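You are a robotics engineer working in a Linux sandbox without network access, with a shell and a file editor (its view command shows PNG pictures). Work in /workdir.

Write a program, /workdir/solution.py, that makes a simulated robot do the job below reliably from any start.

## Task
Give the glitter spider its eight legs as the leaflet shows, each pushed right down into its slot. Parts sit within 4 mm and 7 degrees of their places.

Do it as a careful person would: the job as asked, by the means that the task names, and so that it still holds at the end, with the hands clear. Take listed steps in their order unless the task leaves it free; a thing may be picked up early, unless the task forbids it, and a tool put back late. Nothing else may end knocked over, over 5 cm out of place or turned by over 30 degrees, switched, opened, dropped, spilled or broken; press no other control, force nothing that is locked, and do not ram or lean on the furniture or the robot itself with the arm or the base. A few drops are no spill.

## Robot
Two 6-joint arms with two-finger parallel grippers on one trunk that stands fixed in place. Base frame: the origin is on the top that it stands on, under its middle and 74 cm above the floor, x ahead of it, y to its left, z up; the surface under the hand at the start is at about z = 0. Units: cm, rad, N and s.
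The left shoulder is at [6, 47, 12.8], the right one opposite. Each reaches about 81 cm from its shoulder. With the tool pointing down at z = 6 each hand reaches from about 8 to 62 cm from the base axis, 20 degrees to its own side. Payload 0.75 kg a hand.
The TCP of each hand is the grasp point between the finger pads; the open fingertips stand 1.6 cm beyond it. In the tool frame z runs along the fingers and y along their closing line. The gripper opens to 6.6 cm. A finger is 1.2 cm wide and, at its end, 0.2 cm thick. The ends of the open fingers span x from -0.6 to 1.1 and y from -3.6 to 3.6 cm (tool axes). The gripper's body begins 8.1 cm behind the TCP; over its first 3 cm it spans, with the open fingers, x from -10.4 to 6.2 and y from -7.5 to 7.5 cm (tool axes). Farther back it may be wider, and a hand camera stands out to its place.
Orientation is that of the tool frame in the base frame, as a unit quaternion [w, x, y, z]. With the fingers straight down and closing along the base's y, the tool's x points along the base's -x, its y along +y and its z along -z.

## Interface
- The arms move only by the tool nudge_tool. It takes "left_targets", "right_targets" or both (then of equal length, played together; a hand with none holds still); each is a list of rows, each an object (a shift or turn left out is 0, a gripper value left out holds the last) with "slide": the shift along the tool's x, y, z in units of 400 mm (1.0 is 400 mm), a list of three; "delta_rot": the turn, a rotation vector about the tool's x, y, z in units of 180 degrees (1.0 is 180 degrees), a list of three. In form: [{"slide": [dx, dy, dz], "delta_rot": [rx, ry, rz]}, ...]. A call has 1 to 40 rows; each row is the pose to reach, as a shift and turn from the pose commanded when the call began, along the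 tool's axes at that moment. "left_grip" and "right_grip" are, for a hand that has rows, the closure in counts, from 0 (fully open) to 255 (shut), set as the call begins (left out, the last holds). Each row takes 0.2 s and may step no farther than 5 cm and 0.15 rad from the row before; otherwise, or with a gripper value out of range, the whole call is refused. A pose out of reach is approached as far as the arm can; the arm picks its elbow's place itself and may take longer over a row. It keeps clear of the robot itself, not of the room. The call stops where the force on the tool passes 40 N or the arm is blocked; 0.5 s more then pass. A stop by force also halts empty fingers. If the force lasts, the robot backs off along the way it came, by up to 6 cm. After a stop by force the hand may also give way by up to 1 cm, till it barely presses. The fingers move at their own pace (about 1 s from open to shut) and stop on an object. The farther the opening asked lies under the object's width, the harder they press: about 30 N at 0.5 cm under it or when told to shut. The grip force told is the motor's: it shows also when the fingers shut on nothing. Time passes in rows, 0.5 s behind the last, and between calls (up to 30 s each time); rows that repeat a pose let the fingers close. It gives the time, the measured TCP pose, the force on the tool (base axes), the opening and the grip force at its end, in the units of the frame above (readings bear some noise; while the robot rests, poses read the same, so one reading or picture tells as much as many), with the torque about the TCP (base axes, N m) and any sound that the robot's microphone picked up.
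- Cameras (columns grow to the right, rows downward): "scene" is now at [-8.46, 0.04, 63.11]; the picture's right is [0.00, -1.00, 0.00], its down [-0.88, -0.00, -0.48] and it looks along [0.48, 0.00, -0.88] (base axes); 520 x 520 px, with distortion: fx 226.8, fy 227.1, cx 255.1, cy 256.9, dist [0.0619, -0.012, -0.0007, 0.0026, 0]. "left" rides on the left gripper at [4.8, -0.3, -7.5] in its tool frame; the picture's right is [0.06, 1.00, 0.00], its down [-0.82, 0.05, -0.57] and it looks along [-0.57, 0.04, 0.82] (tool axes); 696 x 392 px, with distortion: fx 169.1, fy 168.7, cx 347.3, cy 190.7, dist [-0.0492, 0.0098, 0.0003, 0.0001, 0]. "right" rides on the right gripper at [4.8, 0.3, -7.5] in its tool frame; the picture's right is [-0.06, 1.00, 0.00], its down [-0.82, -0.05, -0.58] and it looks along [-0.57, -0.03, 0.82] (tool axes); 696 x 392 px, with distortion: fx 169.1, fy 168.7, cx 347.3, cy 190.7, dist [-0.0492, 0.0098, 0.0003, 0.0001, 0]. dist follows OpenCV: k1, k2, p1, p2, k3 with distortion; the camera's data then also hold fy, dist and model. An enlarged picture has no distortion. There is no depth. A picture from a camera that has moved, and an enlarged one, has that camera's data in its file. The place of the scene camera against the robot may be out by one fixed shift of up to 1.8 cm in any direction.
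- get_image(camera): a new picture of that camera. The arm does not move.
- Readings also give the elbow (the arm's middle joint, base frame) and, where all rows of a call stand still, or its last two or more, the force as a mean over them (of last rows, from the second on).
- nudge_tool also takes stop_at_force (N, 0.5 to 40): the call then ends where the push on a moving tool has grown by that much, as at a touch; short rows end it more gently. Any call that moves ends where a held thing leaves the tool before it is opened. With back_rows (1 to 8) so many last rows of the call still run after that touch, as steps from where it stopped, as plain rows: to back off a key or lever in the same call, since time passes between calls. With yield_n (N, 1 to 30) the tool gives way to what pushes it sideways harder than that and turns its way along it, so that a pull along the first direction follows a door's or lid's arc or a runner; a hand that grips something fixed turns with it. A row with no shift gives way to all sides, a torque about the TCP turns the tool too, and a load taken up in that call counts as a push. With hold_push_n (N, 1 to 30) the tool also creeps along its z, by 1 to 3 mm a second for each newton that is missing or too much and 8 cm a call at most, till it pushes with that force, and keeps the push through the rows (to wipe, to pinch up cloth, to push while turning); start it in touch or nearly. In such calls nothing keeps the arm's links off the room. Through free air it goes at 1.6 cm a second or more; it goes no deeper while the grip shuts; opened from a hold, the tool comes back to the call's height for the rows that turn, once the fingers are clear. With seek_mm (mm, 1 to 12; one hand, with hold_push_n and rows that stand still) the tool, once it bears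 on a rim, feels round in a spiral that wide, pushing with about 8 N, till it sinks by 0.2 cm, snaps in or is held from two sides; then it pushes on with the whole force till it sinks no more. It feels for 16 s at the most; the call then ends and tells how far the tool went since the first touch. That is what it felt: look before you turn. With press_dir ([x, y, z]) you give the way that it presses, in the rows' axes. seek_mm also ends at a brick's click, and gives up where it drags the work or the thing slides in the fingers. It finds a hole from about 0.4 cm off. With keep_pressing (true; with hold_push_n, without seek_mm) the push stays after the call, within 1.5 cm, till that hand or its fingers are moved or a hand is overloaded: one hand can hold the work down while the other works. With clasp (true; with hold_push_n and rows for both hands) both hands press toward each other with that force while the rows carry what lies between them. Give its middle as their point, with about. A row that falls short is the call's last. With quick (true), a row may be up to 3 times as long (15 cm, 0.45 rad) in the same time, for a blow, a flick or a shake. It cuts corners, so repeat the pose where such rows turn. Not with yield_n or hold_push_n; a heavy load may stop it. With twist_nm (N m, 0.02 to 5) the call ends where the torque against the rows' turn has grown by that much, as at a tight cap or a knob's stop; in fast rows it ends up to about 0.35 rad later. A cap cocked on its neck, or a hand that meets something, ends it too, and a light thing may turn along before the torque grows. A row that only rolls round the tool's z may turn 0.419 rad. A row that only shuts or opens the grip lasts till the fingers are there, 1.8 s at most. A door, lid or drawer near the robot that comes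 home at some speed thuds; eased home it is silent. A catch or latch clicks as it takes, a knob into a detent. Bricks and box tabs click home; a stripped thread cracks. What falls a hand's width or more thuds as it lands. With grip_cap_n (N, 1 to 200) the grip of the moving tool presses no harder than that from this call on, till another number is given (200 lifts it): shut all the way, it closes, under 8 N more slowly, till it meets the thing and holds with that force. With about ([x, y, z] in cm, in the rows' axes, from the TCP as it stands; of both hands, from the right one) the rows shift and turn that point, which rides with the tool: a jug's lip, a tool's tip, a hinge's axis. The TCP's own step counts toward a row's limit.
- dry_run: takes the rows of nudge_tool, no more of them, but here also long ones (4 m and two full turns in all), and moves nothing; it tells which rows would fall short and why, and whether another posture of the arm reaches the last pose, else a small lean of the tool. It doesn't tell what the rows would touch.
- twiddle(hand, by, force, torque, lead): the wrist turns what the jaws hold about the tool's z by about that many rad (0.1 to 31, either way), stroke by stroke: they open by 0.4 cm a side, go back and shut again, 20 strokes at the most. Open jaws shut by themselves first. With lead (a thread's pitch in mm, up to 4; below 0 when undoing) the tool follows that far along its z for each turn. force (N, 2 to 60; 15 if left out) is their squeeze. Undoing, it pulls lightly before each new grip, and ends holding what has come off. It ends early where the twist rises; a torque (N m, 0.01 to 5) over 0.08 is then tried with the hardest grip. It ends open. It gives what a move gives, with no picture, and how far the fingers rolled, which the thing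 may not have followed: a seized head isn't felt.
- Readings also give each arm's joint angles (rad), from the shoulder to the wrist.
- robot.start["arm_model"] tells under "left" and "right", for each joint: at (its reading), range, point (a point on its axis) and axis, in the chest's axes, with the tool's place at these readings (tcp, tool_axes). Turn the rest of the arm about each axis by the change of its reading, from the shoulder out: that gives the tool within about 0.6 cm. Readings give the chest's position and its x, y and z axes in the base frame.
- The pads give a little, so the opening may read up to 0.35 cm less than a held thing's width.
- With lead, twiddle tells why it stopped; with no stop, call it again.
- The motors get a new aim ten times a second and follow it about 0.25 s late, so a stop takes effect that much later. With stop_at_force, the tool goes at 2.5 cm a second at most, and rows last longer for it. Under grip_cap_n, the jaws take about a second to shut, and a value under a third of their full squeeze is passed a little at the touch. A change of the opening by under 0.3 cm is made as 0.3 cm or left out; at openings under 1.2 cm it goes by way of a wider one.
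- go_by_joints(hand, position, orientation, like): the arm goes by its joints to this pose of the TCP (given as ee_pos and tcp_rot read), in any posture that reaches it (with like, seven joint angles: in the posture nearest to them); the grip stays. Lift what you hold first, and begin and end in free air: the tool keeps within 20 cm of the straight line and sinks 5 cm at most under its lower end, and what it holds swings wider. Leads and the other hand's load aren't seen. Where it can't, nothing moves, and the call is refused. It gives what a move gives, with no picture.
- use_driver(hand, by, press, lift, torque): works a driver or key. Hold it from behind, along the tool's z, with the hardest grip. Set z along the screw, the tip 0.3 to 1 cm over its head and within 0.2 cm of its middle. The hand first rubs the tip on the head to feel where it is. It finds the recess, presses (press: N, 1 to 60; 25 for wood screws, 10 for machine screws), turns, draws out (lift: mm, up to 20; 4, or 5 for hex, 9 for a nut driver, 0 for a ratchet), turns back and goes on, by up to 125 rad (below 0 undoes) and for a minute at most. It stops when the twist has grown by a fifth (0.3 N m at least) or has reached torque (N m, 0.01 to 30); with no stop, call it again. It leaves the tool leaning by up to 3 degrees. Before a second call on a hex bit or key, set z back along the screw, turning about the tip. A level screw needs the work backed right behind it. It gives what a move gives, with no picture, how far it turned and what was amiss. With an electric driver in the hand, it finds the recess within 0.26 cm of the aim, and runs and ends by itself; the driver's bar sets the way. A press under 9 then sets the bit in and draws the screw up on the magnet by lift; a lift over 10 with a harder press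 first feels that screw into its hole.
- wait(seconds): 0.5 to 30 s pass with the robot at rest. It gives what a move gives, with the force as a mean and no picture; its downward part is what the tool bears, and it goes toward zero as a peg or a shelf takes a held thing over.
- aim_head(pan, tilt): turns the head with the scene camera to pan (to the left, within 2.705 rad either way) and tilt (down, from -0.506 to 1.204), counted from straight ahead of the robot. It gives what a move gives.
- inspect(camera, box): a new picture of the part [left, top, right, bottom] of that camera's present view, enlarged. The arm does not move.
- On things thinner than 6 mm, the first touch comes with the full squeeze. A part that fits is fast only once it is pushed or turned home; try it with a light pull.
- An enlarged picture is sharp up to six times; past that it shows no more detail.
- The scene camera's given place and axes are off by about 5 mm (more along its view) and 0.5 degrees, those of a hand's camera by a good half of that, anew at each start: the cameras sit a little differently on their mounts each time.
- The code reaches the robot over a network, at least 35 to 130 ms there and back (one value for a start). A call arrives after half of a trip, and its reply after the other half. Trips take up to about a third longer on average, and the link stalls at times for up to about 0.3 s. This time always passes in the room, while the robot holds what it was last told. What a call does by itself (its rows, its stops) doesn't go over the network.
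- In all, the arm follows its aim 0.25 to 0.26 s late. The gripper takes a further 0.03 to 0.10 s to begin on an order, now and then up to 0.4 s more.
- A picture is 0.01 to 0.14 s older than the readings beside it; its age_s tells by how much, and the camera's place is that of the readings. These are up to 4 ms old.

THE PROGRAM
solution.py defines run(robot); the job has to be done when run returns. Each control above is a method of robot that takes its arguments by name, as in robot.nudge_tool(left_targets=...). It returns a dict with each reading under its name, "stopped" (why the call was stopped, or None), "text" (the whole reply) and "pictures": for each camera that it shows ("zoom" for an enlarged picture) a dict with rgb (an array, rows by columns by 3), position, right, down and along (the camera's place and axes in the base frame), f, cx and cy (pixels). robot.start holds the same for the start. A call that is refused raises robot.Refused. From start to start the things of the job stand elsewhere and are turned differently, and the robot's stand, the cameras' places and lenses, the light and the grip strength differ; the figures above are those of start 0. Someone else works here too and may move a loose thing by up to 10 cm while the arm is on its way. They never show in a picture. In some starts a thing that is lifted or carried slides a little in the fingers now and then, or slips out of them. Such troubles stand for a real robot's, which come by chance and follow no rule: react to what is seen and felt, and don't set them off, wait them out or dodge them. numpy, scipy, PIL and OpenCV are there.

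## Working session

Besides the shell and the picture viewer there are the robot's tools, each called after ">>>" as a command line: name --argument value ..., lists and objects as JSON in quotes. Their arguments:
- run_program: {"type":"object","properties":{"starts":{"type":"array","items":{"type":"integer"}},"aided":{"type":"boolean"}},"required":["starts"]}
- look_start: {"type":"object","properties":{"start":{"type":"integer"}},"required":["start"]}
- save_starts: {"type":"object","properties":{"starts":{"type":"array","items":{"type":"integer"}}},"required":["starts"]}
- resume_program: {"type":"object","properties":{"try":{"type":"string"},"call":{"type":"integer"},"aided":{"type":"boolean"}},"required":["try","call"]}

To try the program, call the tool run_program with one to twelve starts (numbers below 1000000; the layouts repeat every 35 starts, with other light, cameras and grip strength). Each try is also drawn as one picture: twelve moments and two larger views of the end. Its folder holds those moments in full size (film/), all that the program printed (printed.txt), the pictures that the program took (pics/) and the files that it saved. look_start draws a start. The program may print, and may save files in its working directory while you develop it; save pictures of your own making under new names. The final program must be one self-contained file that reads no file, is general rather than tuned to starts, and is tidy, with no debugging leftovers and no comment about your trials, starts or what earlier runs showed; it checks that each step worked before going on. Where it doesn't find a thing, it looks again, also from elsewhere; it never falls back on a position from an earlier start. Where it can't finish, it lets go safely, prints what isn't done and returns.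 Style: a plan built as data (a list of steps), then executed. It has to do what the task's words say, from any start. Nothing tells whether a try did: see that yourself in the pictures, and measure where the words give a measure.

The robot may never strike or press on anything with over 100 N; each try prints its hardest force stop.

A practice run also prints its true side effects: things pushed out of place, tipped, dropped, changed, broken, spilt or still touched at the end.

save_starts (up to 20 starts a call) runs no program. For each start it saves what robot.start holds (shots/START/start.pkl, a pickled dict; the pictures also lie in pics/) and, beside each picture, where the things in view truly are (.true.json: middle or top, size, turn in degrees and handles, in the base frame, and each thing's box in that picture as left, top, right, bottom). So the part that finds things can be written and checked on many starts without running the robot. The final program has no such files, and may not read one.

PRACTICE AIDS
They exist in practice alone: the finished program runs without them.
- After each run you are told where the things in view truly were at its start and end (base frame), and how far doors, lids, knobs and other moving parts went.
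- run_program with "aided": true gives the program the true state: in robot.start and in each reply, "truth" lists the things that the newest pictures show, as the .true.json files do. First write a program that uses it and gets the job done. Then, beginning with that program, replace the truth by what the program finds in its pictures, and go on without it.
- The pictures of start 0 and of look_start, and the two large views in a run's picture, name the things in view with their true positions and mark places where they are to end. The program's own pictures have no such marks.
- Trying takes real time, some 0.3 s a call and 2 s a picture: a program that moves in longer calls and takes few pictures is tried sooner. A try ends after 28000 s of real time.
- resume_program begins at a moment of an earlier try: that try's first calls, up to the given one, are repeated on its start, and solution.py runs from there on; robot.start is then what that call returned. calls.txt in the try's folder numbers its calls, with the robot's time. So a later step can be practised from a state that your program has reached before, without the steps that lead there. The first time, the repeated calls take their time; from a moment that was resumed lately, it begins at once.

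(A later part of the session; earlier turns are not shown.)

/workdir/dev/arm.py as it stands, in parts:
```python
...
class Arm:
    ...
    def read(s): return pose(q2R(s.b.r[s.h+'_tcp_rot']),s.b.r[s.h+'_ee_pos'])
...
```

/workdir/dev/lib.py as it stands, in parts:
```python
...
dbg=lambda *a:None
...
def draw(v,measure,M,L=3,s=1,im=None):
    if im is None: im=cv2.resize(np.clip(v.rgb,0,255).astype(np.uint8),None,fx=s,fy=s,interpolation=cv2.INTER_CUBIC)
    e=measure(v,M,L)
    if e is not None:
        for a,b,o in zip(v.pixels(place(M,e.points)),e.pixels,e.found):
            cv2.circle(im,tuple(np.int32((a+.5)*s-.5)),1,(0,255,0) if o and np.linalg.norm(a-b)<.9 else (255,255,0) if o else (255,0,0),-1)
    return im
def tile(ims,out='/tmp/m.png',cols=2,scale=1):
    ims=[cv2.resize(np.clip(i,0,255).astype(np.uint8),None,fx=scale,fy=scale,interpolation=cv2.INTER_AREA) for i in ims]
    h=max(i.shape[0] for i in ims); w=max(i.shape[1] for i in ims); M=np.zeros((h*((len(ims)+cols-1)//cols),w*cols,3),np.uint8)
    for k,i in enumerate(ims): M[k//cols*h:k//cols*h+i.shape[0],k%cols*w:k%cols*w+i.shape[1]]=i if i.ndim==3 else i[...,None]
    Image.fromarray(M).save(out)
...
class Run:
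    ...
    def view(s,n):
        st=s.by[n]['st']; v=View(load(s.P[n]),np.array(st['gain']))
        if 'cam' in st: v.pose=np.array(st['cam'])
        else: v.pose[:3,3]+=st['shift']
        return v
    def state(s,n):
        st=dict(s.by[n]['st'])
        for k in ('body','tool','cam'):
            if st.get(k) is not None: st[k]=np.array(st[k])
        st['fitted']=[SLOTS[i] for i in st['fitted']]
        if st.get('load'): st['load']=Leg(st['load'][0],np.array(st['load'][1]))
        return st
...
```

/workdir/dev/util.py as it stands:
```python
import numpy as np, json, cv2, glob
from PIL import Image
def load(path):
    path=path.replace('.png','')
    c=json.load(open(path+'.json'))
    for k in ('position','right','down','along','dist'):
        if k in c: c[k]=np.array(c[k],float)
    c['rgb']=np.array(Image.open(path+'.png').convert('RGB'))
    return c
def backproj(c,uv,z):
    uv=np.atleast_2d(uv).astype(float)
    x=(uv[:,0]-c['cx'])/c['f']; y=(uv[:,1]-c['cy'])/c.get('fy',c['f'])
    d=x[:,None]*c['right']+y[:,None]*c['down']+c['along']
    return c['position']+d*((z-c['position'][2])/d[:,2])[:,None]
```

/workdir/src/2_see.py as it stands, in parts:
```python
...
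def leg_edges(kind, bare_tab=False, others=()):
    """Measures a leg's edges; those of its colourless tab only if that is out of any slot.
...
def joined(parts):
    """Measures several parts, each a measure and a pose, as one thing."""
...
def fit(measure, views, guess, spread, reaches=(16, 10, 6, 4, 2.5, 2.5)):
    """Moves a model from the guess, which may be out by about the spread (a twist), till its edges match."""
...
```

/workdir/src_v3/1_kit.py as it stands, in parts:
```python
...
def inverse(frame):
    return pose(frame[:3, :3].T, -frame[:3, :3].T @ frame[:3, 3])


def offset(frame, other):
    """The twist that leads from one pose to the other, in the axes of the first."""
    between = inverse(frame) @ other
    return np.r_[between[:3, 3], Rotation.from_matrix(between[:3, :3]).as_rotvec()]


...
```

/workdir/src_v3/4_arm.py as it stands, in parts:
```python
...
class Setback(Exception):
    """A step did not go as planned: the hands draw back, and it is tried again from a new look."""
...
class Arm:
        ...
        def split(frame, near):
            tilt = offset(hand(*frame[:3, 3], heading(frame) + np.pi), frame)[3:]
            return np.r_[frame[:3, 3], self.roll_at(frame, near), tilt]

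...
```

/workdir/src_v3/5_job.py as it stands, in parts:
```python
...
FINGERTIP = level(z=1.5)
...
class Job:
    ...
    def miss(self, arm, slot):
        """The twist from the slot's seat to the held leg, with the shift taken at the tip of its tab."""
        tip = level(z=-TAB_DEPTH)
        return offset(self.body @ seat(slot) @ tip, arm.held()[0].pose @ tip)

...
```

```bash
cd /workdir && cat src/5_job.py
```

```text
# ---------------------------------------------------------------------------------------- the job

TRAVEL_HEIGHT = 25.0  # of the tool: a held leg's foot then passes over the legs on the boards
PARKS = [(24, 36, 27), (13, 31, 30)]
FINGERTIP = level(z=1.5)
TOP_RIM = ring(BODY_RADIUS, np.arange(12) * 30 * DEG)
ATTEMPTS = 8


def swing(load):
    """How far a leg's foot has swung down in the fingers."""
    return np.arctan2(load.pose[2, 0], -load.pose[0, 0])


def hull(leg):
    return place(leg.pose, np.r_[upright(OUTLINE[leg.kind], -1), upright(OUTLINE[leg.kind], 1)])


class Job:
    def __init__(self, robot):
        self.link = Link(robot)
        self.scene = SceneCamera(self.link)
        self.arms = {side: Arm(self.link, side) for side in SIDES}
        self.fitted, self.pressed, self.calibrated = [], [], []
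        self.body, self.legs, self.planner = None, [], None

    def holder(self):
        return next((arm for arm in self.arms.values() if arm.load), None)

    # Looking

    def rise(self, arm):
        here = arm.tool()
        if here[2, 3] < TRAVEL_HEIGHT - 1.5:
            arm.move(raised(here, min(6, TRAVEL_HEIGHT - here[2, 3])), pace=2)
            arm.move(arm.within_reach(raised(here, TRAVEL_HEIGHT - here[2, 3])))

    def park(self, arm, which=0):
        """Straight up and then aside, out of the scene camera's way."""
        x, y, z = PARKS[which]
        target = hand(x, y * arm.sign, z, bearing_from(arm.side, np.array([x, y * arm.sign])))
        self.rise(arm)
        if np.linalg.norm(arm.tool()[:3, 3] - target[:3, 3]) > 2.5:
            arm.move(target, pace=4)

    def sight_spider(self, guess):
        """The body's pose near the guess, or None, and the scene camera's picture of it."""
        view = self.scene.look(place(guess, np.r_[TOP_RIM * 3.2 - (0, 0, 3), TOP_RIM * 2.2 + (0, 0, 9)]))
        yaws = heading(guess) + np.arange(-6, 6.1, 1.5) * DEG
        score, guess = find_body([view], *around(guess, 1.5), self.fitted, yaws=yaws, cell=.15)
        match = fit(spider_edges(self.fitted), [view], guess, (1, 1, 1.5, .002, .002, .03), (8, 5, 3, 2.5))
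        dbg("scene body", score, match.count, match.share)  #dbg
        if score < .5 or match.count < 25 or match.share < .4:
            return None, view
        way = match.pose[:3, 3] - view.pose[:3, 3] if self.scene.shift.any() else np.array([0, 0, 1.0])
        way *= (BODY_TOP - match.pose[2, 3]) / way[2]
        view.pose[:3, 3] += way
        if not self.scene.shift.any():
            self.scene.shift += way
        return level(*(match.pose[:3, 3] + way), heading(match.pose)), view

    def survey(self):
        """Finds the body, the loose legs and the free table; looks from elsewhere if something is missed."""
        holder, best = self.holder(), None
        for which, (pan, tilt) in enumerate([(0, 1.0), (0.15, 0.85)]):
            for arm in self.arms.values():
                self.park(arm, which)
            self.scene.aim(pan, tilt)
            views = [self.scene.look(corners((27, y, 5), (24, 22, 5))) for y in (-33, 0, 33)]
            before = self.scene.shift.copy()
            score, guess = find_body(views, (4, 52), (-30, 30), self.fitted)
            body = self.sight_spider(guess)[0] if score > .45 else None
            if body is None:
                continue
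            for view in views:
                view.pose[:3, 3] += self.scene.shift - before
            held = holder.held() if holder else []
            legs = [leg for leg in find_legs(views, (4, 56), (-50, 50), seated_legs(body, self.fitted) + held)
                    if np.linalg.norm(leg.pose[:2, 3] - body[:2, 3]) > 6]
            if best is None or len(legs) >= len(self.legs):
                best, self.body, self.legs = which, body, legs
                self.planner = Planner(Table(views, body, self.fitted), self.fitted, legs + held,
                                       holder and holder.side)
            dbg_survey(self)  #dbg
            if len(legs + held + self.fitted) >= len(SLOTS):
                break
        if best is None:
            raise Setback("the body is not to be seen")

    def sight_body(self, arm, doubt, tilt=0.02):
        """Finds the body anew with a hand's camera, within the doubt of where it was."""
        held = arm.held()
        tabs = [place(leg.pose, corners((0, 0, 0), 1.4)) for leg in held if doubt < 1]
        view = arm.look(np.concatenate([place(self.body, TOP_RIM * (1.05 + doubt / BODY_RADIUS))] + tabs))
        guesses, loose = [self.body], max(doubt, .2)
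        if doubt >= 1:
            heights = self.body[2, 3] + np.linspace(-10, 10, 1 + 2 * int(tilt * 20)) * tilt * (tilt > .05)
            yaws = heading(self.body) + np.arange(-5, 5.1) * doubt * DEG
            guesses.append(find_body([view], *around(self.body, doubt), self.fitted, heights, yaws, .15)[1])
        match = best_fit(body_edges(self.fitted, held), [view], guesses,
                         (loose, loose, max(loose / 3, 15 * tilt), tilt, tilt, .05 * loose))
        dbg("sight body", doubt, match.count, match.share, offset(self.body, match.pose) * U)  #dbg
        if match.count < 35 or match.share < .45:
            raise Setback(f"the {arm.side} hand does not see the body where it was")
        self.body = match.pose
        return view

    def sight_leg(self, arm, leg, doubt):
        """Finds a standing leg anew with a hand's camera."""
        knee = upright(SPINE[leg.kind])[2]
        view = arm.look(place(leg.pose, np.r_[corners((0, 0, 0), 1.2 + doubt), corners(knee, .8 + doubt / 2)]))
        guesses = [leg.pose]
        if doubt >= 1:
            stances = [level(yaw=turn) @ pose(leg.pose[:3, :3], (0, 0, leg.pose[2, 3]))
                       for turn in np.arange(-12, 12.1, 1.5) * DEG]
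            guesses.append(scan([view], leg_marks(leg.kind), stances, *around(leg.pose, doubt), .12)[0][1])
        match = best_fit(leg_edges(leg.kind), [view], [guess @ level(x) for guess in guesses for x in (0, .6)],
                         (.5, .5, .05, .003, .002, .05), (24, 16, 10, 6, 4, 2.5))
        dbg("sight leg", doubt, match.count, match.share, offset(leg.pose, match.pose) * U)  #dbg
        if match.count < 30 or match.share < .45:
            raise Setback(f"the {arm.side} hand does not see the {leg.kind} leg where it was")
        return Leg(leg.kind, match.pose)

    def sight_load(self, arm, spread=(.08, .1, .3, .02, .1, .02), bare_tab=True, view=None):
        """Measures how the leg lies in the fingers, where it may have slid down or swung about their tips."""
        leg, tip = arm.held()[0], arm.tool() @ FINGERTIP
        on_tip = inverse(tip) @ leg.pose
        measure, reaches = joined([(leg_edges(leg.kind, bare_tab), on_tip)]), (10, 6, 4, 2.5)

        def look(tips):
            return arm.look(np.concatenate([hull(Leg(leg.kind, frame @ on_tip)) for frame in tips]))

        match = fit(measure, [view or look([tip @ pitched(-.1), tip @ pitched(.2)])], tip, spread, reaches)
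        if match.share < .62:
            slips = [tip @ level(z=slide) @ pitched(angle * DEG) for angle in range(-8, 81, 8) for slide in (0, .6, 1.2)]
            views = [look(slips)]
            fits = [fit(measure, views, guess, (.15, .1, .3, .02, .1, .02), reaches) for guess in slips]
            fits = [trial for trial in fits if abs(offset(tip, trial.pose)[0]) < .6] + [match]
            guess = max(fits, key=lambda trial: trial.count * trial.share ** 2).pose
            match = fit(measure, [look([guess])], guess, spread, reaches)
        dbg("sight load", match.count, match.share, offset(tip, match.pose) * U, "swing", swing(Leg(0, inverse(arm.tool()) @ match.pose @ on_tip)) / DEG, dbg_tilt(arm))  #dbg
        if match.count < 25 or match.share < .45:
            raise Setback(f"the {arm.side} hand does not see the leg in its fingers")
        arm.load = Leg(leg.kind, inverse(arm.tool()) @ match.pose @ on_tip)

    # Getting ready

    def calibrate(self, arm, rolls=(0, 80, 150, -70)):
        """Learns an arm's errors by looking at the slots with the hand turned several ways."""
        before, sightings = self.body, []
        middle = before[:2, 3]
        for roll in rolls:
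            yaw = bearing_from(arm.side, middle) + roll * DEG * arm.sign
            arm.move(arm.within_reach(hand(*(middle + 2 * np.array([np.cos(yaw), np.sin(yaw)])), 17, yaw)))
            if not sightings:
                self.sight_body(arm, 4, tilt=.15)
            view = self.sight_body(arm, 1.5 if sightings else .3, tilt=.1)
            sightings.append((arm.reading(), arm.sense("joint angles"), inverse(view.pose) @ self.body))
            self.body, misfit = arm.learn(sightings, before)
        dbg("calibrated", arm.side, misfit, arm.errors[:6] / DEG, arm.errors[6:9], offset(before, self.body) * U)  #dbg
        self.park(arm)
        after = self.sight_spider(before)[0]
        if after is None or np.abs(offset(before, after)[:2]).max() > .3 or misfit > 2.5:
            arm.errors[:] = 0
            raise Setback("the body did not lie still while the arm looked at it")
        self.scene.shift[:2] += (self.body[:2, 3] - before[:2, 3]) / (1 + len(self.calibrated))

    def get_to_know(self, side):
        self.make_room()
        self.calibrate(self.arms[side])
        self.calibrated.append(side)

    def hold_for_sliding(self, spots):
        """The best way (arm, hold in the body frame, width) for a free hand to slide the body along these spots."""
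        holds = [(seat(slot) @ hand(1.6, 0, 5.3, 0), LEG_THICKNESS) for slot in self.fitted]
        if not any(abs(slot.bearing) < 50 * DEG for slot in self.fitted):
            holds += [(hand(HEAD[0], 0, -.3, yaw), 2 * HEAD_RADIUS) for yaw in ((np.pi,) if holds else (0, np.pi))]
        ways = []
        for (hold, width), arm in itertools.product(holds, self.arms.values()):
            xy, yaw = carried(spots, hold[:2, 3]), spots[:, 2] + heading(hold) + np.pi
            roll = np.abs(np.unwrap(wrap(yaw - bearing_from(arm.side, xy)))).max()
            margin = arm_margin(arm.side, xy, yaw).min()
            if not arm.load and margin > -3 and roll < EASY_ROLL:
                ways.append((min(margin, 6) - roll + (arm.side in self.calibrated) + width, arm, hold, width))
        return max(ways, key=lambda way: way[0])[1:] if ways else None

    def make_room(self):
        """Looks, and slides the body till both arms reach its slots and the legs have room."""
        self.survey()
        for _ in range(3):
            here = spot_of(self.body)
            dbg("ease", self.planner.ease(here[None])[0])  #dbg
            if self.planner.ease(here[None])[0] > (0.3 if self.calibrated else 1.2):
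                return
            for spot in itertools.islice(self.planner.better_spots(here), 200):
                way = self.hold_for_sliding(np.linspace(here, spot, 8))
                if way:
                    self.slide_body(*way, level(spot[0], spot[1], BODY_TOP, spot[2]))
                    self.survey()
                    break
            else:
                return

    def take_hold(self, arm, hold, width):
        """Grips the spider at a hold in the body frame, where it is this wide."""
        arm.grip(6.6 if width > 1 else 1.5)
        arm.move(arm.within_reach(raised(self.body @ hold, TRAVEL_HEIGHT - BODY_TOP - hold[2, 3])))
        for height, doubt in ((12 if self.fitted and width > 1 else 9, 2), (4.5, 1)):
            arm.move(arm.within_reach(raised(self.body @ hold, height)), pace=1.5, stop_at_force=20)
            self.sight_body(arm, doubt)
            self.body = level(*self.body[:3, 3], heading(self.body))
            arm.settle(arm.within_reach(raised(self.body @ hold, height)), .2)
        arm.move(self.body @ hold, pace=.6, stop_at_force=15)
        arm.settle(self.body @ hold, .2)
        if abs(arm.grip(0) - width + .1) > .4:
            raise Setback("the fingers missed the spider")

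    def slide_body(self, arm, hold, width, target):
        dbg("slide", arm.side, width, spot_of(self.body) * [1, 1, 57.3], spot_of(target) * [1, 1, 57.3])  #dbg
        if not arm.errors.any():
            shift = self.scene.shift.copy()
            self.calibrate(arm, rolls=(0, 70, -70))
            target = level(*(self.scene.shift - shift)) @ target
        self.take_hold(arm, hold, width)
        end = raised(target, self.body[2, 3] - BODY_TOP) @ hold
        arm.move(raised(end, .2 if width > 1 else 0), pace=.8)
        arm.move(end)
        self.let_go(arm, 6.6 if width > 1 else 1.4)

    # Taking a leg

    def let_go(self, arm, width):
        arm.load = None
        arm.grip(width)
        here = arm.tool()
        for height in (1, 2.5, 6):
            arm.move(raised(here, height), pace=height / 3)

    def fetch(self, slot):
        """The arm for this slot, with a leg for it in hand."""
        self.make_room()
        if self.holder():
            return self.holder()
        side = self.planner.next_side(spot_of(self.body))
        legs = [leg for leg in self.legs if leg.kind == slot.kind]
        if not legs:
            raise Setback(f"no {slot.kind} leg is to be seen")
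        leg = next((leg for leg in legs if nearer_side(leg.pose) == side), legs[0])
        arm, hold = self.arms[nearer_side(leg.pose)], thigh_hold(slot)
        arm.grip(2.8)
        arm.move(arm.within_reach(raised(leg.pose @ hold, TRAVEL_HEIGHT - leg.pose[2, 3] - hold[2, 3])))
        arm.move(raised(leg.pose @ hold, 11.5 - hold[2, 3]), pace=1.5)
        leg = self.sight_leg(arm, leg, 2.5)
        arm.move(raised(leg.pose @ hold, 2), pace=1.5, stop_at_force=20)
        self.draw(arm, leg, hold)
        return arm

    def draw(self, arm, leg, hold):
        """Takes a standing leg that is between the open fingers, and lifts it."""
        leg = self.sight_leg(arm, leg, .5)
        arm.move(leg.pose @ hold, pace=.5)
        arm.settle(leg.pose @ hold, .15)
        dbg("at leg", offset(leg.pose @ hold, arm.tool()) * U)  #dbg
        width = arm.grip(0)
        if abs(width - LEG_THICKNESS + .1) > .25:
            raise Setback(f"the fingers closed to {width:.2f} cm, not on the leg")
        here = arm.tool()
        arm.load = Leg(leg.kind, inverse(here) @ leg.pose)
        self.sight_load(arm, (.3, .1, .2, .02, .002, .02), bare_tab=False)
        for height in (1, 2, 3):
            arm.move(raised(here, height), pace=.35)
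        self.rise(arm)

    def stand(self, arm):
        """Stands the held leg on the free table and loosens the grip: the foot lands first and swings it level."""
        self.rise(arm)
        load = arm.load
        foot = upright(OUTLINE[load.kind])[OUTLINE[load.kind][:, 1].argmin()]
        lean = np.arctan2(foot[2] + TAB_DEPTH, foot[0] + .7)
        stance = self.planner.free_stance(arm.side, self.body, arm.held()[0].pose) @ level(z=2.05) @ pitched(lean)
        tip = (inverse(load.pose) @ FINGERTIP)[:3, 3]
        targets = [hand(*place(stance @ pitched(angle, foot), tip), heading(stance)) @ inverse(FINGERTIP)
                   for angle in np.linspace(max(swing(load) - lean, 0), 0, 5)]
        arm.move(arm.within_reach(raised(targets[0], TRAVEL_HEIGHT - targets[0][2, 3])))
        arm.move(raised(targets[0], 2), pace=1.5)
        for target in targets:
            arm.move(target, pace=.5)
        arm.load = None
        arm.grip(1.3)
        return Leg(load.kind, stance)

    def has_slipped(self, arm, slot, view=None):
        self.sight_load(arm, view=view)
        slide = offset(thigh_hold(slot) @ FINGERTIP, inverse(arm.load.pose) @ FINGERTIP)[:3]
        return abs(swing(arm.load)) > 10 * DEG or np.linalg.norm(slide) > .7

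    # Fitting a leg

    def tool_over(self, arm, slot, height):
        return self.body @ seat(slot) @ level(z=height) @ inverse(arm.load.pose)

    def miss(self, arm, slot):
        """The twist from the slot's seat to the held leg, with the shift taken at the tip of its tab."""
        tip = level(z=-TAB_DEPTH)
        return offset(self.body @ seat(slot) @ tip, arm.held()[0].pose @ tip)

    def steer(self, arm, slot, down, aim=(0, 0), lean=True):
        """Takes back most of the sideways miss, and the lean, while going down by this much."""
        miss, axes = self.miss(arm, slot), (self.body @ seat(slot))[:3, :3]
        way = axes @ np.r_[.7 * (aim - miss[:2]), -down]
        turn = axes @ (-miss[3:] * lean)
        arm.shift(way + np.cross(turn, arm.tool()[:3, 3] - place(arm.held()[0].pose, (0, 0, -TAB_DEPTH))), turn)

    def line_up(self, arm, slot):
        """Brings the tab to just over its slot; gives up if the leg has slipped in the fingers."""
        for height, doubt in ((16, 3), (7, 1)):
            if self.has_slipped(arm, slot):
                return False
            arm.move(arm.within_reach(self.tool_over(arm, slot, height)))
            self.sight_body(arm, doubt)
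        if self.has_slipped(arm, slot):
            return False
        arm.move(self.tool_over(arm, slot, 4.5), pace=1)
        self.steer(arm, slot, .8)
        if self.has_slipped(arm, slot, self.sight_body(arm, .2, tilt=.01)):
            return False
        for _ in range(8):
            miss = self.miss(arm, slot)
            dbg("  hover", miss * U)  #dbg
            if miss[2] < TAB_DEPTH + .65 and np.abs(miss[:2]).max() < .12:
                break
            self.steer(arm, slot, np.clip(miss[2] - TAB_DEPTH - .45, 0, .5), lean=np.abs(miss[3:]).max() > DEG)
        return True

    def enter(self, arm, slot, rest):
        """Taps with the tab till it is in the mouth of its slot."""
        taps = 0
        for _ in range(24):
            miss, push = self.miss(arm, slot), arm.sense("wrist_force")[2] - rest
            dbg("  enter", miss * U, push)  #dbg
            if miss[2] < TAB_DEPTH - .5:
                return True
            taps += push > 6
            aim = .03 * taps * np.array([np.cos(2.4 * taps), np.sin(2.4 * taps)])
            self.steer(arm, slot, -push / 12 if push > 6 else .35, aim, lean=False)
        return False

    def push_home(self, arm, slot, rest):
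        """Goes down till the leg bears firmly, then takes the push off again."""
        for _ in range(12):
            arm.shift([0, 0, -.5])
            height, push = self.miss(arm, slot)[2], arm.sense("wrist_force")[2] - rest
            dbg("  down", self.miss(arm, slot) * U, arm.sense("wrist_force"))  #dbg
            if push > (12 if height < .35 else 20) or height < -.4:
                break
        for _ in range(6):
            push = arm.sense("wrist_force")[2] - rest
            if push < 3:
                break
            arm.shift([0, 0, min(push / 16, 1.2)])
            dbg("  up", self.miss(arm, slot) * U, arm.sense("wrist_force"))  #dbg

    def tab_is_in(self, arm, slot):
        """Whether the held leg stands in its slot; if the camera can't tell, the arm's readings decide."""
        with contextlib.suppress(Setback):
            self.sight_body(arm, .5)
            self.sight_load(arm, bare_tab=False)
        miss = self.miss(arm, slot)
        dbg("  in?", miss * U)  #dbg
        return miss[2] < TAB_DEPTH - .45 and np.abs(miss[:2]).max() < .6

    def insert(self, arm, slot):
        for _ in range(6):
            if not self.line_up(arm, slot):
                self.draw(arm, self.stand(arm), thigh_hold(slot))
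                continue
            rest = arm.sense("wrist_force")[2]
            if self.enter(arm, slot, rest):
                self.push_home(arm, slot, rest)
            if self.tab_is_in(arm, slot):
                self.fitted.append(slot)
                return self.let_go(arm, 1.4)
            arm.move(raised(arm.tool(), 4), pace=.5)
        raise Setback(f"the tab does not go into the {slot.name} slot")

    def press_down(self, slot, in_body):
        """Takes a leg that stands high or askew in its slot, sets it straight and pushes it home."""
        hold = in_body @ hand(1.6, 0, 5.3, 0)
        there = self.body @ hold
        arm = self.arms[max(SIDES, key=lambda side: arm_margin(side, there[:2, 3], heading(there) + np.pi))]
        self.take_hold(arm, hold, LEG_THICKNESS)
        try:
            arm.load = Leg(slot.kind, inverse(arm.tool()) @ self.body @ in_body)
            rest = arm.sense("wrist_force")[2]
            self.steer(arm, slot, 0)
            self.push_home(arm, slot, rest)
        finally:
            self.let_go(arm, 1.4)

    def check_seats(self):
        """Looks whether each fitted leg is there, straight and right down; pushes one that is not."""
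        for arm in self.arms.values():
            self.park(arm)
        body, view = self.sight_spider(self.body)
        if body is None:
            self.survey()
            body, view = self.sight_spider(self.body)
        if body is None:
            raise Setback("the spider is not to be seen")
        self.body = body
        for slot in self.fitted:
            home = body @ seat(slot)
            match, *higher = [fit(seat_edges(slot, self.fitted), [view], home @ level(z=z) @ pitched(angle),
                                  (.02, .02, .4, .015, .02, .02), (6, 4, 2.5))
                              for z, angle in ((0, 0), (.7, 0), (1.2, .1), (1.7, .1))]
            match = max([match] + [other for other in higher if other.count > 1.3 * match.count], key=lambda m: m.count)
            miss, spine = offset(home, match.pose), place(match.pose, upright(along(SPINE[slot.kind], 20)))
            if slot == self.fitted[-1] or len(self.fitted) == 8 or miss[2] > .25: dbg("seat", slot.name, match.count, match.share, miss * U)  #dbg
            if match.share < .25 and sample(view.shade(slot.kind), view.pixels(spine)[None]).mean() < .2:
                self.fitted.remove(slot)
                raise Setback(f"the {slot.name} leg is not in its slot")
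            if (miss[2] > .35 or np.linalg.norm(miss[3:]) > 6 * DEG) and self.pressed.count(slot) < 2:
                self.pressed.append(slot)
                self.press_down(slot, inverse(body) @ match.pose)
                raise Setback(f"the {slot.name} leg was not right down")

    def add_leg(self, slot):
        for due in SLOTS[:SLOTS.index(slot) + 1]:
            if due not in self.fitted:
                self.insert(self.fetch(due), due)
        self.check_seats()

    # After a setback

    def draw_back(self):
        """Forgets a leg that has left the fingers, and lets go of anything that was not meant to be carried."""
        for arm in self.arms.values():
            if arm.load and arm.sense("width") < .4:
                arm.load = None
            if not arm.load and arm.sense("gripper_force") > 5:
                self.let_go(arm, 6.6 if arm.sense("width") > 2 else 1.4)

    def give_up(self):
        self.draw_back()
        for arm in self.arms.values():
            if arm.load:
                self.stand(arm)
                self.let_go(arm, 2.8)
            self.park(arm)


PLAN = [("get_to_know", "left"), ("get_to_know", "right")] + [("add_leg", slot) for slot in SLOTS]


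def carry_out(job, step, argument):
    for _ in range(ATTEMPTS):
        try:
            job.draw_back()
            getattr(job, step)(argument)
            return True
        except Setback as setback:
            print(f"Setback: {str(setback)[:70]}.")
            dbg("SETBACK", setback)  #dbg
    return False


def run(robot):
    job = Job(robot)
    _D['job'] = job  #dbg
    for step, argument in PLAN:
        dbg("==", step, argument)  #dbg
        if not carry_out(job, step, argument):
            with contextlib.suppress(Setback):
                job.give_up()
            undone = [slot.name for slot in SLOTS if slot not in job.fitted or slot == argument]
            print(f"Not done: the {', '.join(undone)} leg(s).")
            return
    print("All eight legs are in.")
```

```bash
cd /workdir && cat src/dbg.py src/build.py dev/lib.py dev/s.py dev/d1.py dev/d2.py dev/c6.py; nproc; free -g
```

```text
import json as _json, time as _time, pickle as _pickle
U = np.array([10, 10, 10, 57.3, 57.3, 57.3])
np.set_printoptions(precision=1, suppress=True, linewidth=200)
_D = {"n": 0, "log": None, "truth": None, "t": _time.time(), "clock": 0, "job": None}
_F = open("dbg.txt", "w")
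def dbg(*a):
    print(f"[{_D['n']}]", *[round(float(x), 2) if isinstance(x, (float, np.floating)) else x for x in a], flush=True, file=_F)
def dbg_call(control, arguments, reply):
    _D["n"] += 1
    if _D["log"] is None: _D["log"] = open("log.jsonl", "w")
    if reply.get("truth") and arguments.get("camera") == "scene":
        _D["last"] = reply["truth"]
    r = {k: v for k, v in reply.items() if k not in ("pictures", "text", "truth") and "times; it" not in k}
    t = reply.get("text", "")
    extra = [l for l in t.split("\n") if l and (":" not in l or not l.startswith(("left_", "right_", "chest", "head", "clock", "left joints", "right joints")))]
    extra = [l for l in extra if "so far" not in l]
    if reply.get("truth"): _D["any"] = reply["truth"]
    if extra and control == "nudge_tool": dbg("TEXT", " | ".join(extra)[:260])
    job, st = _D["job"], None
    if job and control == "inspect":
        st = {"body": job.body, "fitted": [SLOTS.index(s) for s in job.fitted], "shift": job.scene.shift, "gain": job.scene.gain}
        arm = job.arms.get(arguments["camera"])
        if arm:
            st.update(gain=arm.gain, cam=arm.camera.pose, tool=arm.tool(), errors=arm.errors, load=arm.load and [arm.load.kind, arm.load.pose])
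    _D["log"].write(_json.dumps({"n": _D["n"], "wall": round(_time.time() - _D["t"], 1), "name": control, "args": {a: (b[-1] if "targets" in a else b) for a, b in arguments.items()}, "r": r, "truth": reply.get("truth"), "st": st}, default=lambda o: np.asarray(o).tolist()) + "\n"); _D["log"].flush()
def dbg_survey(job):
    s = ""
    for t in _D.get("last") or []:
        if "body" in t["name"]:
            a = (t["yaw"] - 90) * DEG
            s = f"true {np.array(t['centre'][:2]) + 2.15 * np.array([np.cos(a), np.sin(a)])} {wrap(a) / DEG:.0f}"
    dbg("survey", spot_of(job.body) * [1, 1, 57.3], s, "shift", job.scene.shift, " ".join(f"{l.kind[0]}({l.pose[0,3]:.0f},{l.pose[1,3]:.0f},{heading(l.pose)/DEG:.0f})" for l in job.legs), f"t={_time.time()-_D['t']:.0f}")


def dbg_tilt(arm):
    c = place(arm.held()[0].pose, (4.5, 0, 2))
    ts = sorted([t for t in _D.get("any") or [] if "leg" in t["name"]], key=lambda t: np.linalg.norm(np.array(t["centre"]) - c))
    return f"hand {np.degrees(np.arcsin(arm.tool()[2, 0])):.1f} true {ts[0].get('tilt', 0)}" if ts else ""


import glob,sys
fs=sorted(glob.glob('/workdir/src/[0-9]_*.py')); final='final' in sys.argv
if not final: fs.insert(1,'/workdir/src/dbg.py')
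s=''.join(open(f).read() for f in fs)
if final: s=''.join(l for l in s.splitlines(True) if not l.rstrip().endswith('#dbg'))
for f in sys.argv[1:]:
    if f.endswith('.py'): s+='\n'+open(f).read()
open('/workdir/solution.py','w').write(s); compile(s,'solution.py','exec'); print(len(s.splitlines()),'lines')
import glob,time,sys,json
from util import load
from PIL import Image
dbg=lambda *a:None
for f in sorted(glob.glob('/workdir/src/[0-9]_*.py')): exec(compile(open(f).read(),f,'exec'))
np.set_printoptions(precision=2,suppress=True,linewidth=170)
U=np.array([10,10,10,57.3,57.3,57.3])
def truth(s):
    th=json.load(open(glob.glob(f'/workdir/shots/{s%35}/pics/*scene*.true.json')[0]))['things']
    b=[t for t in th if 'body' in t['name']][0]; a=(b['yaw']-90)*DEG
    MB=level(*(np.array(b['centre'][:2])+2.15*np.array([np.cos(a),np.sin(a)])),3,a); legs=[]
    for t in th:
        if 'leg' in t['name']:
            y=t['yaw']*DEG; legs.append(Leg(t['name'].split()[0],level(*t['centre'][:2],4.2,y)@level(-(t['size'][0]/2-.98))))
    return MB,legs
def draw(v,measure,M,L=3,s=1,im=None):
    if im is None: im=cv2.resize(np.clip(v.rgb,0,255).astype(np.uint8),None,fx=s,fy=s,interpolation=cv2.INTER_CUBIC)
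    e=measure(v,M,L)
    if e is not None:
        for a,b,o in zip(v.pixels(place(M,e.points)),e.pixels,e.found):
            cv2.circle(im,tuple(np.int32((a+.5)*s-.5)),1,(0,255,0) if o and np.linalg.norm(a-b)<.9 else (255,255,0) if o else (255,0,0),-1)
    return im
def tile(ims,out='/tmp/m.png',cols=2,scale=1):
    ims=[cv2.resize(np.clip(i,0,255).astype(np.uint8),None,fx=scale,fy=scale,interpolation=cv2.INTER_AREA) for i in ims]
    h=max(i.shape[0] for i in ims); w=max(i.shape[1] for i in ims); M=np.zeros((h*((len(ims)+cols-1)//cols),w*cols,3),np.uint8)
    for k,i in enumerate(ims): M[k//cols*h:k//cols*h+i.shape[0],k%cols*w:k%cols*w+i.shape[1]]=i if i.ndim==3 else i[...,None]
    Image.fromarray(M).save(out)
def pics_of(d):
    L=[json.loads(l) for l in open(d+'/log.jsonl')]; fs=sorted(glob.glob(d+'/pics/*.png'),key=lambda f:int(f.split('/')[-1].split('_')[0]))[3:]
    ns=[l['n'] for l in L if l['name'] in ('inspect','get_image')]
    return L,dict(zip(ns,fs))

class Run:
    def __init__(s,d):
        s.d=d if d.startswith('/') else glob.glob(f'/workdir/runs/{d}')[0]; s.L,s.P=pics_of(s.d); s.by={l['n']:l for l in s.L}
    def view(s,n):
        st=s.by[n]['st']; v=View(load(s.P[n]),np.array(st['gain']))
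        if 'cam' in st: v.pose=np.array(st['cam'])
        else: v.pose[:3,3]+=st['shift']
        return v
    def state(s,n):
        st=dict(s.by[n]['st'])
        for k in ('body','tool','cam'):
            if st.get(k) is not None: st[k]=np.array(st[k])
        st['fitted']=[SLOTS[i] for i in st['fitted']]
        if st.get('load'): st['load']=Leg(st['load'][0],np.array(st['load'][1]))
        return st
    def truth(s,n): return s.by[n]['truth']
import sys,glob,re,json,numpy as np
ctx=int(sys.argv[2]) if len(sys.argv)>2 else 1
for d in sorted(glob.glob(f'/workdir/runs/{sys.argv[1]}*'),key=lambda d:int(re.search(r'start(\d+)',d)[1])):
    L=open(d+'/dbg.txt').read().splitlines(); legs=[]; cur=None
    for l in L:
        if '== add_leg' in l: cur=dict(e=0,sw=0,z='',st=0); legs.append(cur)
        if cur is None: continue
        if '  enter' in l: cur['e']+=1
        if ' stance ' in l: cur['st']+=1
        m=re.search(r'swing (\S+)',l)
        if m: cur['sw']=max(cur['sw'],abs(float(m[1])))
        m=re.search(r'in\? \[(.*)\]',l)
        if m: cur['z']=m[1].split()[2]
    print(d.split('/')[-1],'slides',sum(' slide ' in l for l in L),'|',' '.join(f"e{c['e']}/s{c['sw']:.0f}/z{c['z']}"+'R'*c['st'] for c in legs),L[-1][:6])
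    for i,l in enumerate(L):
        if 'SETBACK' in l or 'TEXT' in l:
            for k in L[max(0,i-ctx*('SETBACK' in l)):i+1]: print('    ',re.sub(r'\s+',' ',k)[:150])
from lib import *
for s in (1,3,6,7,8):
    R=Run(f"01[47]_start{s}"); rows=[]; seen=set()
    for line in open(R.d+'/dbg.txt'):
        if 'scene body' not in line: continue
        n=int(line[1:line.index(']')]); st=R.state(n); F=st['fitted']
        if not F or (s==5 and n>300) or (s==6 and n>420) or len(F) in seen: continue
        seen.add(len(F)); v=R.view(n); g=st['body']
        sc,g=find_body([v],*around(g,1.5),F,yaws=heading(g)+np.arange(-6,6.1,1.5)*DEG,cell=.15)
        m=fit(spider_edges(F),[v],g,(1,1,.5,.002,.002,.03),(8,5,3,2.5)); body=m.pose
        for slot in F:
            home=body@seat(slot); fs=[fit(seat_edges(slot,F),[v],home@level(z=z)@pitched(a),(.006,.01,.4,.02,.008,.03),(6,4,2.5)) for z,a in ((0,0),(.7,0),(1.2,.1),(1.7,.1))]
            f=fs[0]; alt=max([x.count for x in fs if offset(home,x.pose)[2]>.27],default=0)
            rows.append(np.r_[f.share,f.count,offset(home,f.pose)[2:]*U[2:],alt/f.count,(m.pose[2,3]-3)*10])
    rows=np.array(rows); print(s,len(rows),'min',np.round(rows.min(0),2),'max',np.round(rows.max(0),2))
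from lib import *
import sys
ims=[]
for name in sys.argv[1:]:
    R=Run(name); L=open(R.d+'/dbg.txt').read().splitlines()
    for i,l in enumerate(L):
        if 'sight load' in l and 'hover' in L[i+1]:
            n=int(l[1:l.index(']')]); st=R.state(n); v=R.view(n); m=min(k for k in R.P if k>n); ld=R.state(m)['load']
            if ld is None: continue
            M=st['tool']@ld.pose; c=v.pixels(place(M,(-.9,0,.3))); s=4
            im=cv2.resize(np.clip(v.rgb,0,255).astype(np.uint8),None,fx=s,fy=s,interpolation=cv2.INTER_CUBIC)
            for p,col in (((-.7,.9),(255,255,255)),((-.98,.9),(0,255,0)),((-.98,0),(0,255,255)),((-.8,-1.8),(255,0,0))):
                for y in (-1,1):
                    a,b=v.pixels(place(M,[(p[0],y*.4,p[1]),(p[0],y*.75,p[1])])); cv2.line(im,tuple(np.int32((a+.5)*s)),tuple(np.int32((b+.5)*s)),col,1)
            im=np.pad(im,((200,200),(200,200),(0,0))); x,y=np.int32(c*s)+200; ims.append(im[y-110:y+130,x-95:x+95])
tile(ims,cols=8)
from lib import *
import re
for s in (1,2,3,4,5,6):
    R=Run(f'014_start{s}'); out=[]; D=[]
    for line in open(R.d+'/dbg.txt'):
        m=re.match(r'\[(\d+)\] sight body (\S+) (\d+) (\S+) \[(.*)\]',line)
        if not m: continue
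        n,doubt,c0,s0=int(m[1]),float(m[2]),int(m[3]),float(m[4]); o0=np.array(m[5].split(),float)
        if doubt in (4,1.5,.3) or (s==4 and n>45) or (s==2 and n>240): continue
        st=R.state(n); v=R.view(n); held=[Leg(st['load'].kind,st['tool']@st['load'].pose)] if st.get('load') else []
        g=st['body']; gs=[g]; sc=0
        if doubt>=1:
            yaws = heading(g) + np.arange(-5, 5.1) * doubt * DEG
            sc,h=find_body([v], *around(g, doubt), st['fitted'], (g[2,3],), yaws, .15); gs.append(h)
        loose=max(doubt,.2); tilt=.02 if doubt>=1 else .01
        f=best_fit(body_edges(st['fitted'],held),[v],gs,(loose, loose, .15, tilt, tilt, .05 * loose)); o=offset(g,f.pose)*U
        out.append((f.share,s0,f.count))
        if s0>.6: D.append(o-o0)
    out=np.array(out); D=np.array(D)
    print(s,len(out),'share',np.round(np.percentile(out[:,0],[0,10,50]),2),'old',np.round(np.percentile(out[:,1],[0,10,50]),2),'mincount',out[:,2].min(),'rms',np.round(np.sqrt((D**2).mean(0)),2))
2
               total        used        free      shared  buff/cache   available
Mem:               3           0           3           0           0           3
Swap:              0           0           0
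```

```bash
cd /workdir && python3 - <<'E'
import re
p='src/5_job.py'; s=open(p).read()
s=s.replace("(.02, .02, .4, .015, .02, .02), (6, 4, 2.5))","(.006, .01, .4, .02, .008, .03), (6, 4, 2.5))")
s=s.replace("other.count > 1.3 * match.count","other.count > 1.5 * match.count")
s=s.replace("if (miss[2] > .35 or","if (miss[2] > .4 or")
s=s.replace("if match.count < 25 or match.share < .45:\n            raise Setback(f\"the {arm.side} hand does not see the leg in","if match.count < 12 or match.share < .45:\n            raise Setback(f\"the {arm.side} hand does not see the leg in")
open(p,'w').write(s)
E
cd dev && python3 c6.py; python3 d2.py 017_start7 017_start8
```

```text
1 35 share [0.79 0.86 0.92] old [0.03 0.12 0.81] mincount 70.0 rms [0.06 0.04 0.58 0.79 0.5  0.05]
2 12 share [0.84 0.86 0.94] old [0.79 0.81 0.89] mincount 173.0 rms [0.09 0.03 0.57 0.53 0.68 0.03]
3 37 share [0.83 0.89 0.96] old [0.03 0.12 0.85] mincount 64.0 rms [0.08 0.08 0.62 0.69 0.55 0.14]
4 3 share [0.08 0.24 0.88] old [0.04 0.05 0.07] mincount 26.0 rms nan
5 20 share [0.07 0.88 0.95] old [0.05 0.76 0.92] mincount 9.0 rms [0.03 0.03 0.28 0.36 0.4  0.03]
6 30 share [0.15 0.82 0.89] old [0.04 0.62 0.8 ] mincount 19.0 rms [0.05 0.04 0.38 0.35 0.48 0.04]/workdir/dev/c6.py:20: RuntimeWarning: Mean of empty slice.
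  print(s,len(out),'share',np.round(np.percentile(out[:,0],[0,10,50]),2),'old',np.round(np.percentile(out[:,1],[0,10,50]),2),'mincount',out[:,2].min(),'rms',np.round(np.sqrt((D**2).mean(0)),2))
numpy/_core/_methods.py:144: RuntimeWarning: invalid value encountered in scalar divide
  ret = ret.dtype.type(ret / rcount)
```

View /tmp/m.png

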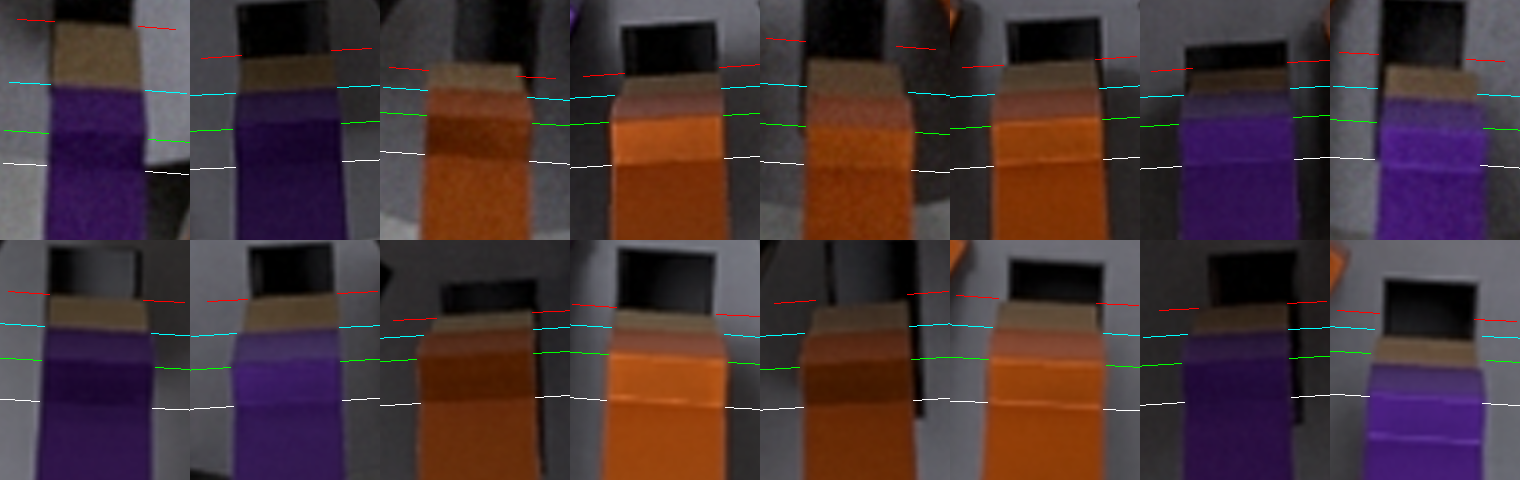

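```bash
cd /workdir/dev && cat > d3.py <<'E'
from lib import *
import re
for name in sys.argv[1:]:
    R=Run(name); rows=[]
    for l in open(R.d+'/dbg.txt'):
        m=re.match(r'\[(\d+)\] sight load (\d+) (\S+) \[(.*?)\]',l)
        if not m: continue
        n=int(m[1]); st=R.state(n); v=R.view(n); o0=np.array(m[4].split(),float)
        if not st.get('load'): continue
        tip=st['tool']@FINGERTIP; on=inverse(FINGERTIP)@st['load'].pose
        z=(st['tool']@st['load'].pose)[2,3]
        bare=z>4.8
        if not bare: continue
        f=fit(joined([(leg_edges(st['load'].kind,bare),on)]),[v],tip,(.08,.1,.3,.02,.1,.02),(10,6,4,2.5))
        rows.append(np.r_[f.count,f.share,float(m[3]),offset(tip,f.pose)*U-o0])
    rows=np.array(rows); print(name,len(rows),'\nmin',rows.min(0),'\nmax',rows.max(0),'\nmean',rows.mean(0))
E
python3 d3.py 017_start7 017_start8
```

```text
017_start7 32 
min [46.    0.6   0.69 -1.13 -0.25 -2.11 -1.17 -1.22 -0.89] 
max [165.     0.96   1.     0.79   0.14   1.35   0.64   3.89   1.04] 
mean [90.19  0.85  0.85 -0.05  0.   -0.16 -0.04  0.41 -0.04]
017_start8 36 
min [42.    0.71  0.75 -2.25 -0.11 -3.99 -1.17 -2.02 -2.15] 
max [162.     1.     1.     0.41   0.36   1.79   0.74   3.08   0.81] 
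mean [95.69  0.86  0.9  -0.23  0.02 -0.53 -0.06  0.44 -0.03]
```

```bash
cd /workdir/dev && cat > d3.py <<'E'
from lib import *
import re
ims=[]
for name in sys.argv[1:]:
    R=Run(name); L=open(R.d+'/dbg.txt').read().splitlines()
    for i,l in enumerate(L):
        m=re.match(r'\[(\d+)\] sight load (\d+) (\S+) \[(.*?)\]',l)
        if not m: continue
        n=int(m[1]); st=R.state(n); v=R.view(n); o0=np.array(m[4].split(),float)
        if not st.get('load'): continue
        tip=st['tool']@FINGERTIP; on=inverse(FINGERTIP)@st['load'].pose
        z=(st['tool']@st['load'].pose)[2,3]
        if z<4.8: continue
        me=joined([(leg_edges(st['load'].kind,True),on)])
        f=fit(me,[v],tip,(.08,.1,.3,.02,.1,.02),(10,6,4,2.5))
        d=offset(tip,f.pose)*U-o0
        if abs(d[2])>1 or abs(d[4])>1.5:
            print(name,n,'hover' in L[i+1],round(z,1),st['load'].kind,f.count,round(f.share,2),m[2],m[3],np.round(offset(tip,f.pose)*U,1),o0,l.split('swing')[1]); ims.append(draw(v,me,f.pose,3))
tile(ims,cols=3,scale=.7)
E
python3 d3.py 017_start7 017_start8
```

```text
017_start7 221 False 19.3 short 89 0.81 54 0.96 [-1.4  0.  -3.5 -0.3 -0.9  0. ] [-0.4  0.  -2.1 -0.  -3.6  0.3]  -2.9 hand -0.1 true 0
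017_start7 224 False 9.0 short 87 0.87 82 0.9 [-1.4  0.  -2.  -0.1  4.  -0.1] [-0.9  0.  -0.8  0.1  2.   0.1]  -0.87 hand 3.1 true 3
017_start7 227 True 7.6 short 58 0.89 31 1.0 [-0.9 -0.  -0.6 -0.1  2.9  0. ] [ 0.  -0.1  0.5 -0.1 -0.3  0.2]  -1.17 hand -0.4 true 1
017_start7 331 True 7.7 short 50 0.86 45 0.69 [-0.2 -0.1  1.1  1.1  3.   1. ] [-0.4 -0.1 -0.3  0.5  1.9  0.6]  3.72 hand -1.5 true 1
017_start7 382 True 6.3 short 58 0.89 54 0.82 [-0.4  0.1 -1.2 -0.7  1.9 -1.2] [-0.   0.  -0.8 -0.2  0.1 -0.3]  0.93 hand -0.5 true 0
017_start7 433 False 10.4 long 103 0.76 85 0.8 [ 0.8  0.1  0.5 -0.3 -0.1 -0.4] [ 0.6  0.1 -0.8 -0.2  1.  -0.2]  1.04 hand -0.2 true 1
017_start7 436 True 5.4 long 58 0.92 49 0.94 [-1.3 -0.3 -2.5  0.4  3.8  0.9] [-0.2  0.  -0.4  0.1 -0.1 -0.1]  0.99 hand -0.9 true 1
017_start8 107 True 6.5 long 48 0.8 67 0.83 [-0.5 -0.1  1.9  0.6  3.2  1. ] [-0.2  0.   0.1  0.2  0.1  0.2]  0.94 hand -0.5 true 0
017_start8 264 False 9.1 short 84 0.84 63 0.97 [-0.8 -0.  -1.2  0.6  2.7  0.6] [-0.1  0.  -0.1 -0.1  0.4 -0.1]  1.16 hand -1.0 true 1
017_start8 267 False 7.1 short 61 0.92 24 1.0 [-0.4  0.4 -1.  -1.1  1.1 -2.2] [-0.1  0.   0.4  0.1  1.6 -0. ]  2.73 hand -1.3 true 1
017_start8 391 True 6.6 short 51 0.71 60 0.92 [ 0.  -0.  -2.7 -1.2  2.1  0.3] [-0.4 -0.1  0.5  0.   0.4  0.1]  1.48 hand -0.9 true 1
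017_start8 442 True 6.9 short 55 0.9 30 1.0 [-0.6  0.2  0.6 -0.7  2.1 -1.2] [-0.3  0.   1.1  0.2  0.2  0.1]  1.84 hand -0.8 true 1
017_start8 538 False 20.2 long 111 0.86 72 0.85 [ 0.2  0.1 -1.  -0.2  1.   0.1] [ 2.2  0.1  3.  -0.2  0.1  0.1]  0.11 hand 0.2 true 1
017_start8 541 False 19.6 long 98 0.84 69 0.81 [-1.9  0.  -2.6 -0.2  0.1 -0.1] [ 0.1  0.   0.7 -0.1 -1.3 -0. ]  -1.21 hand -0.7 true 1
017_start8 544 False 9.9 long 93 0.8 69 0.75 [-2.1 -0.  -3.7  0.   1.7  0.1] [ 0.1 -0.  -0.1  0.   0.1  0.1]  -1.11 hand 1.3 true 2
017_start8 547 True 7.1 long 42 0.74 34 1.0 [-0.4  0.1 -0.  -0.4 -1.4 -0.3] [-0.5  0.   0.6 -0.   0.6  0.1]  -0.52 hand 2.1 true 2
```

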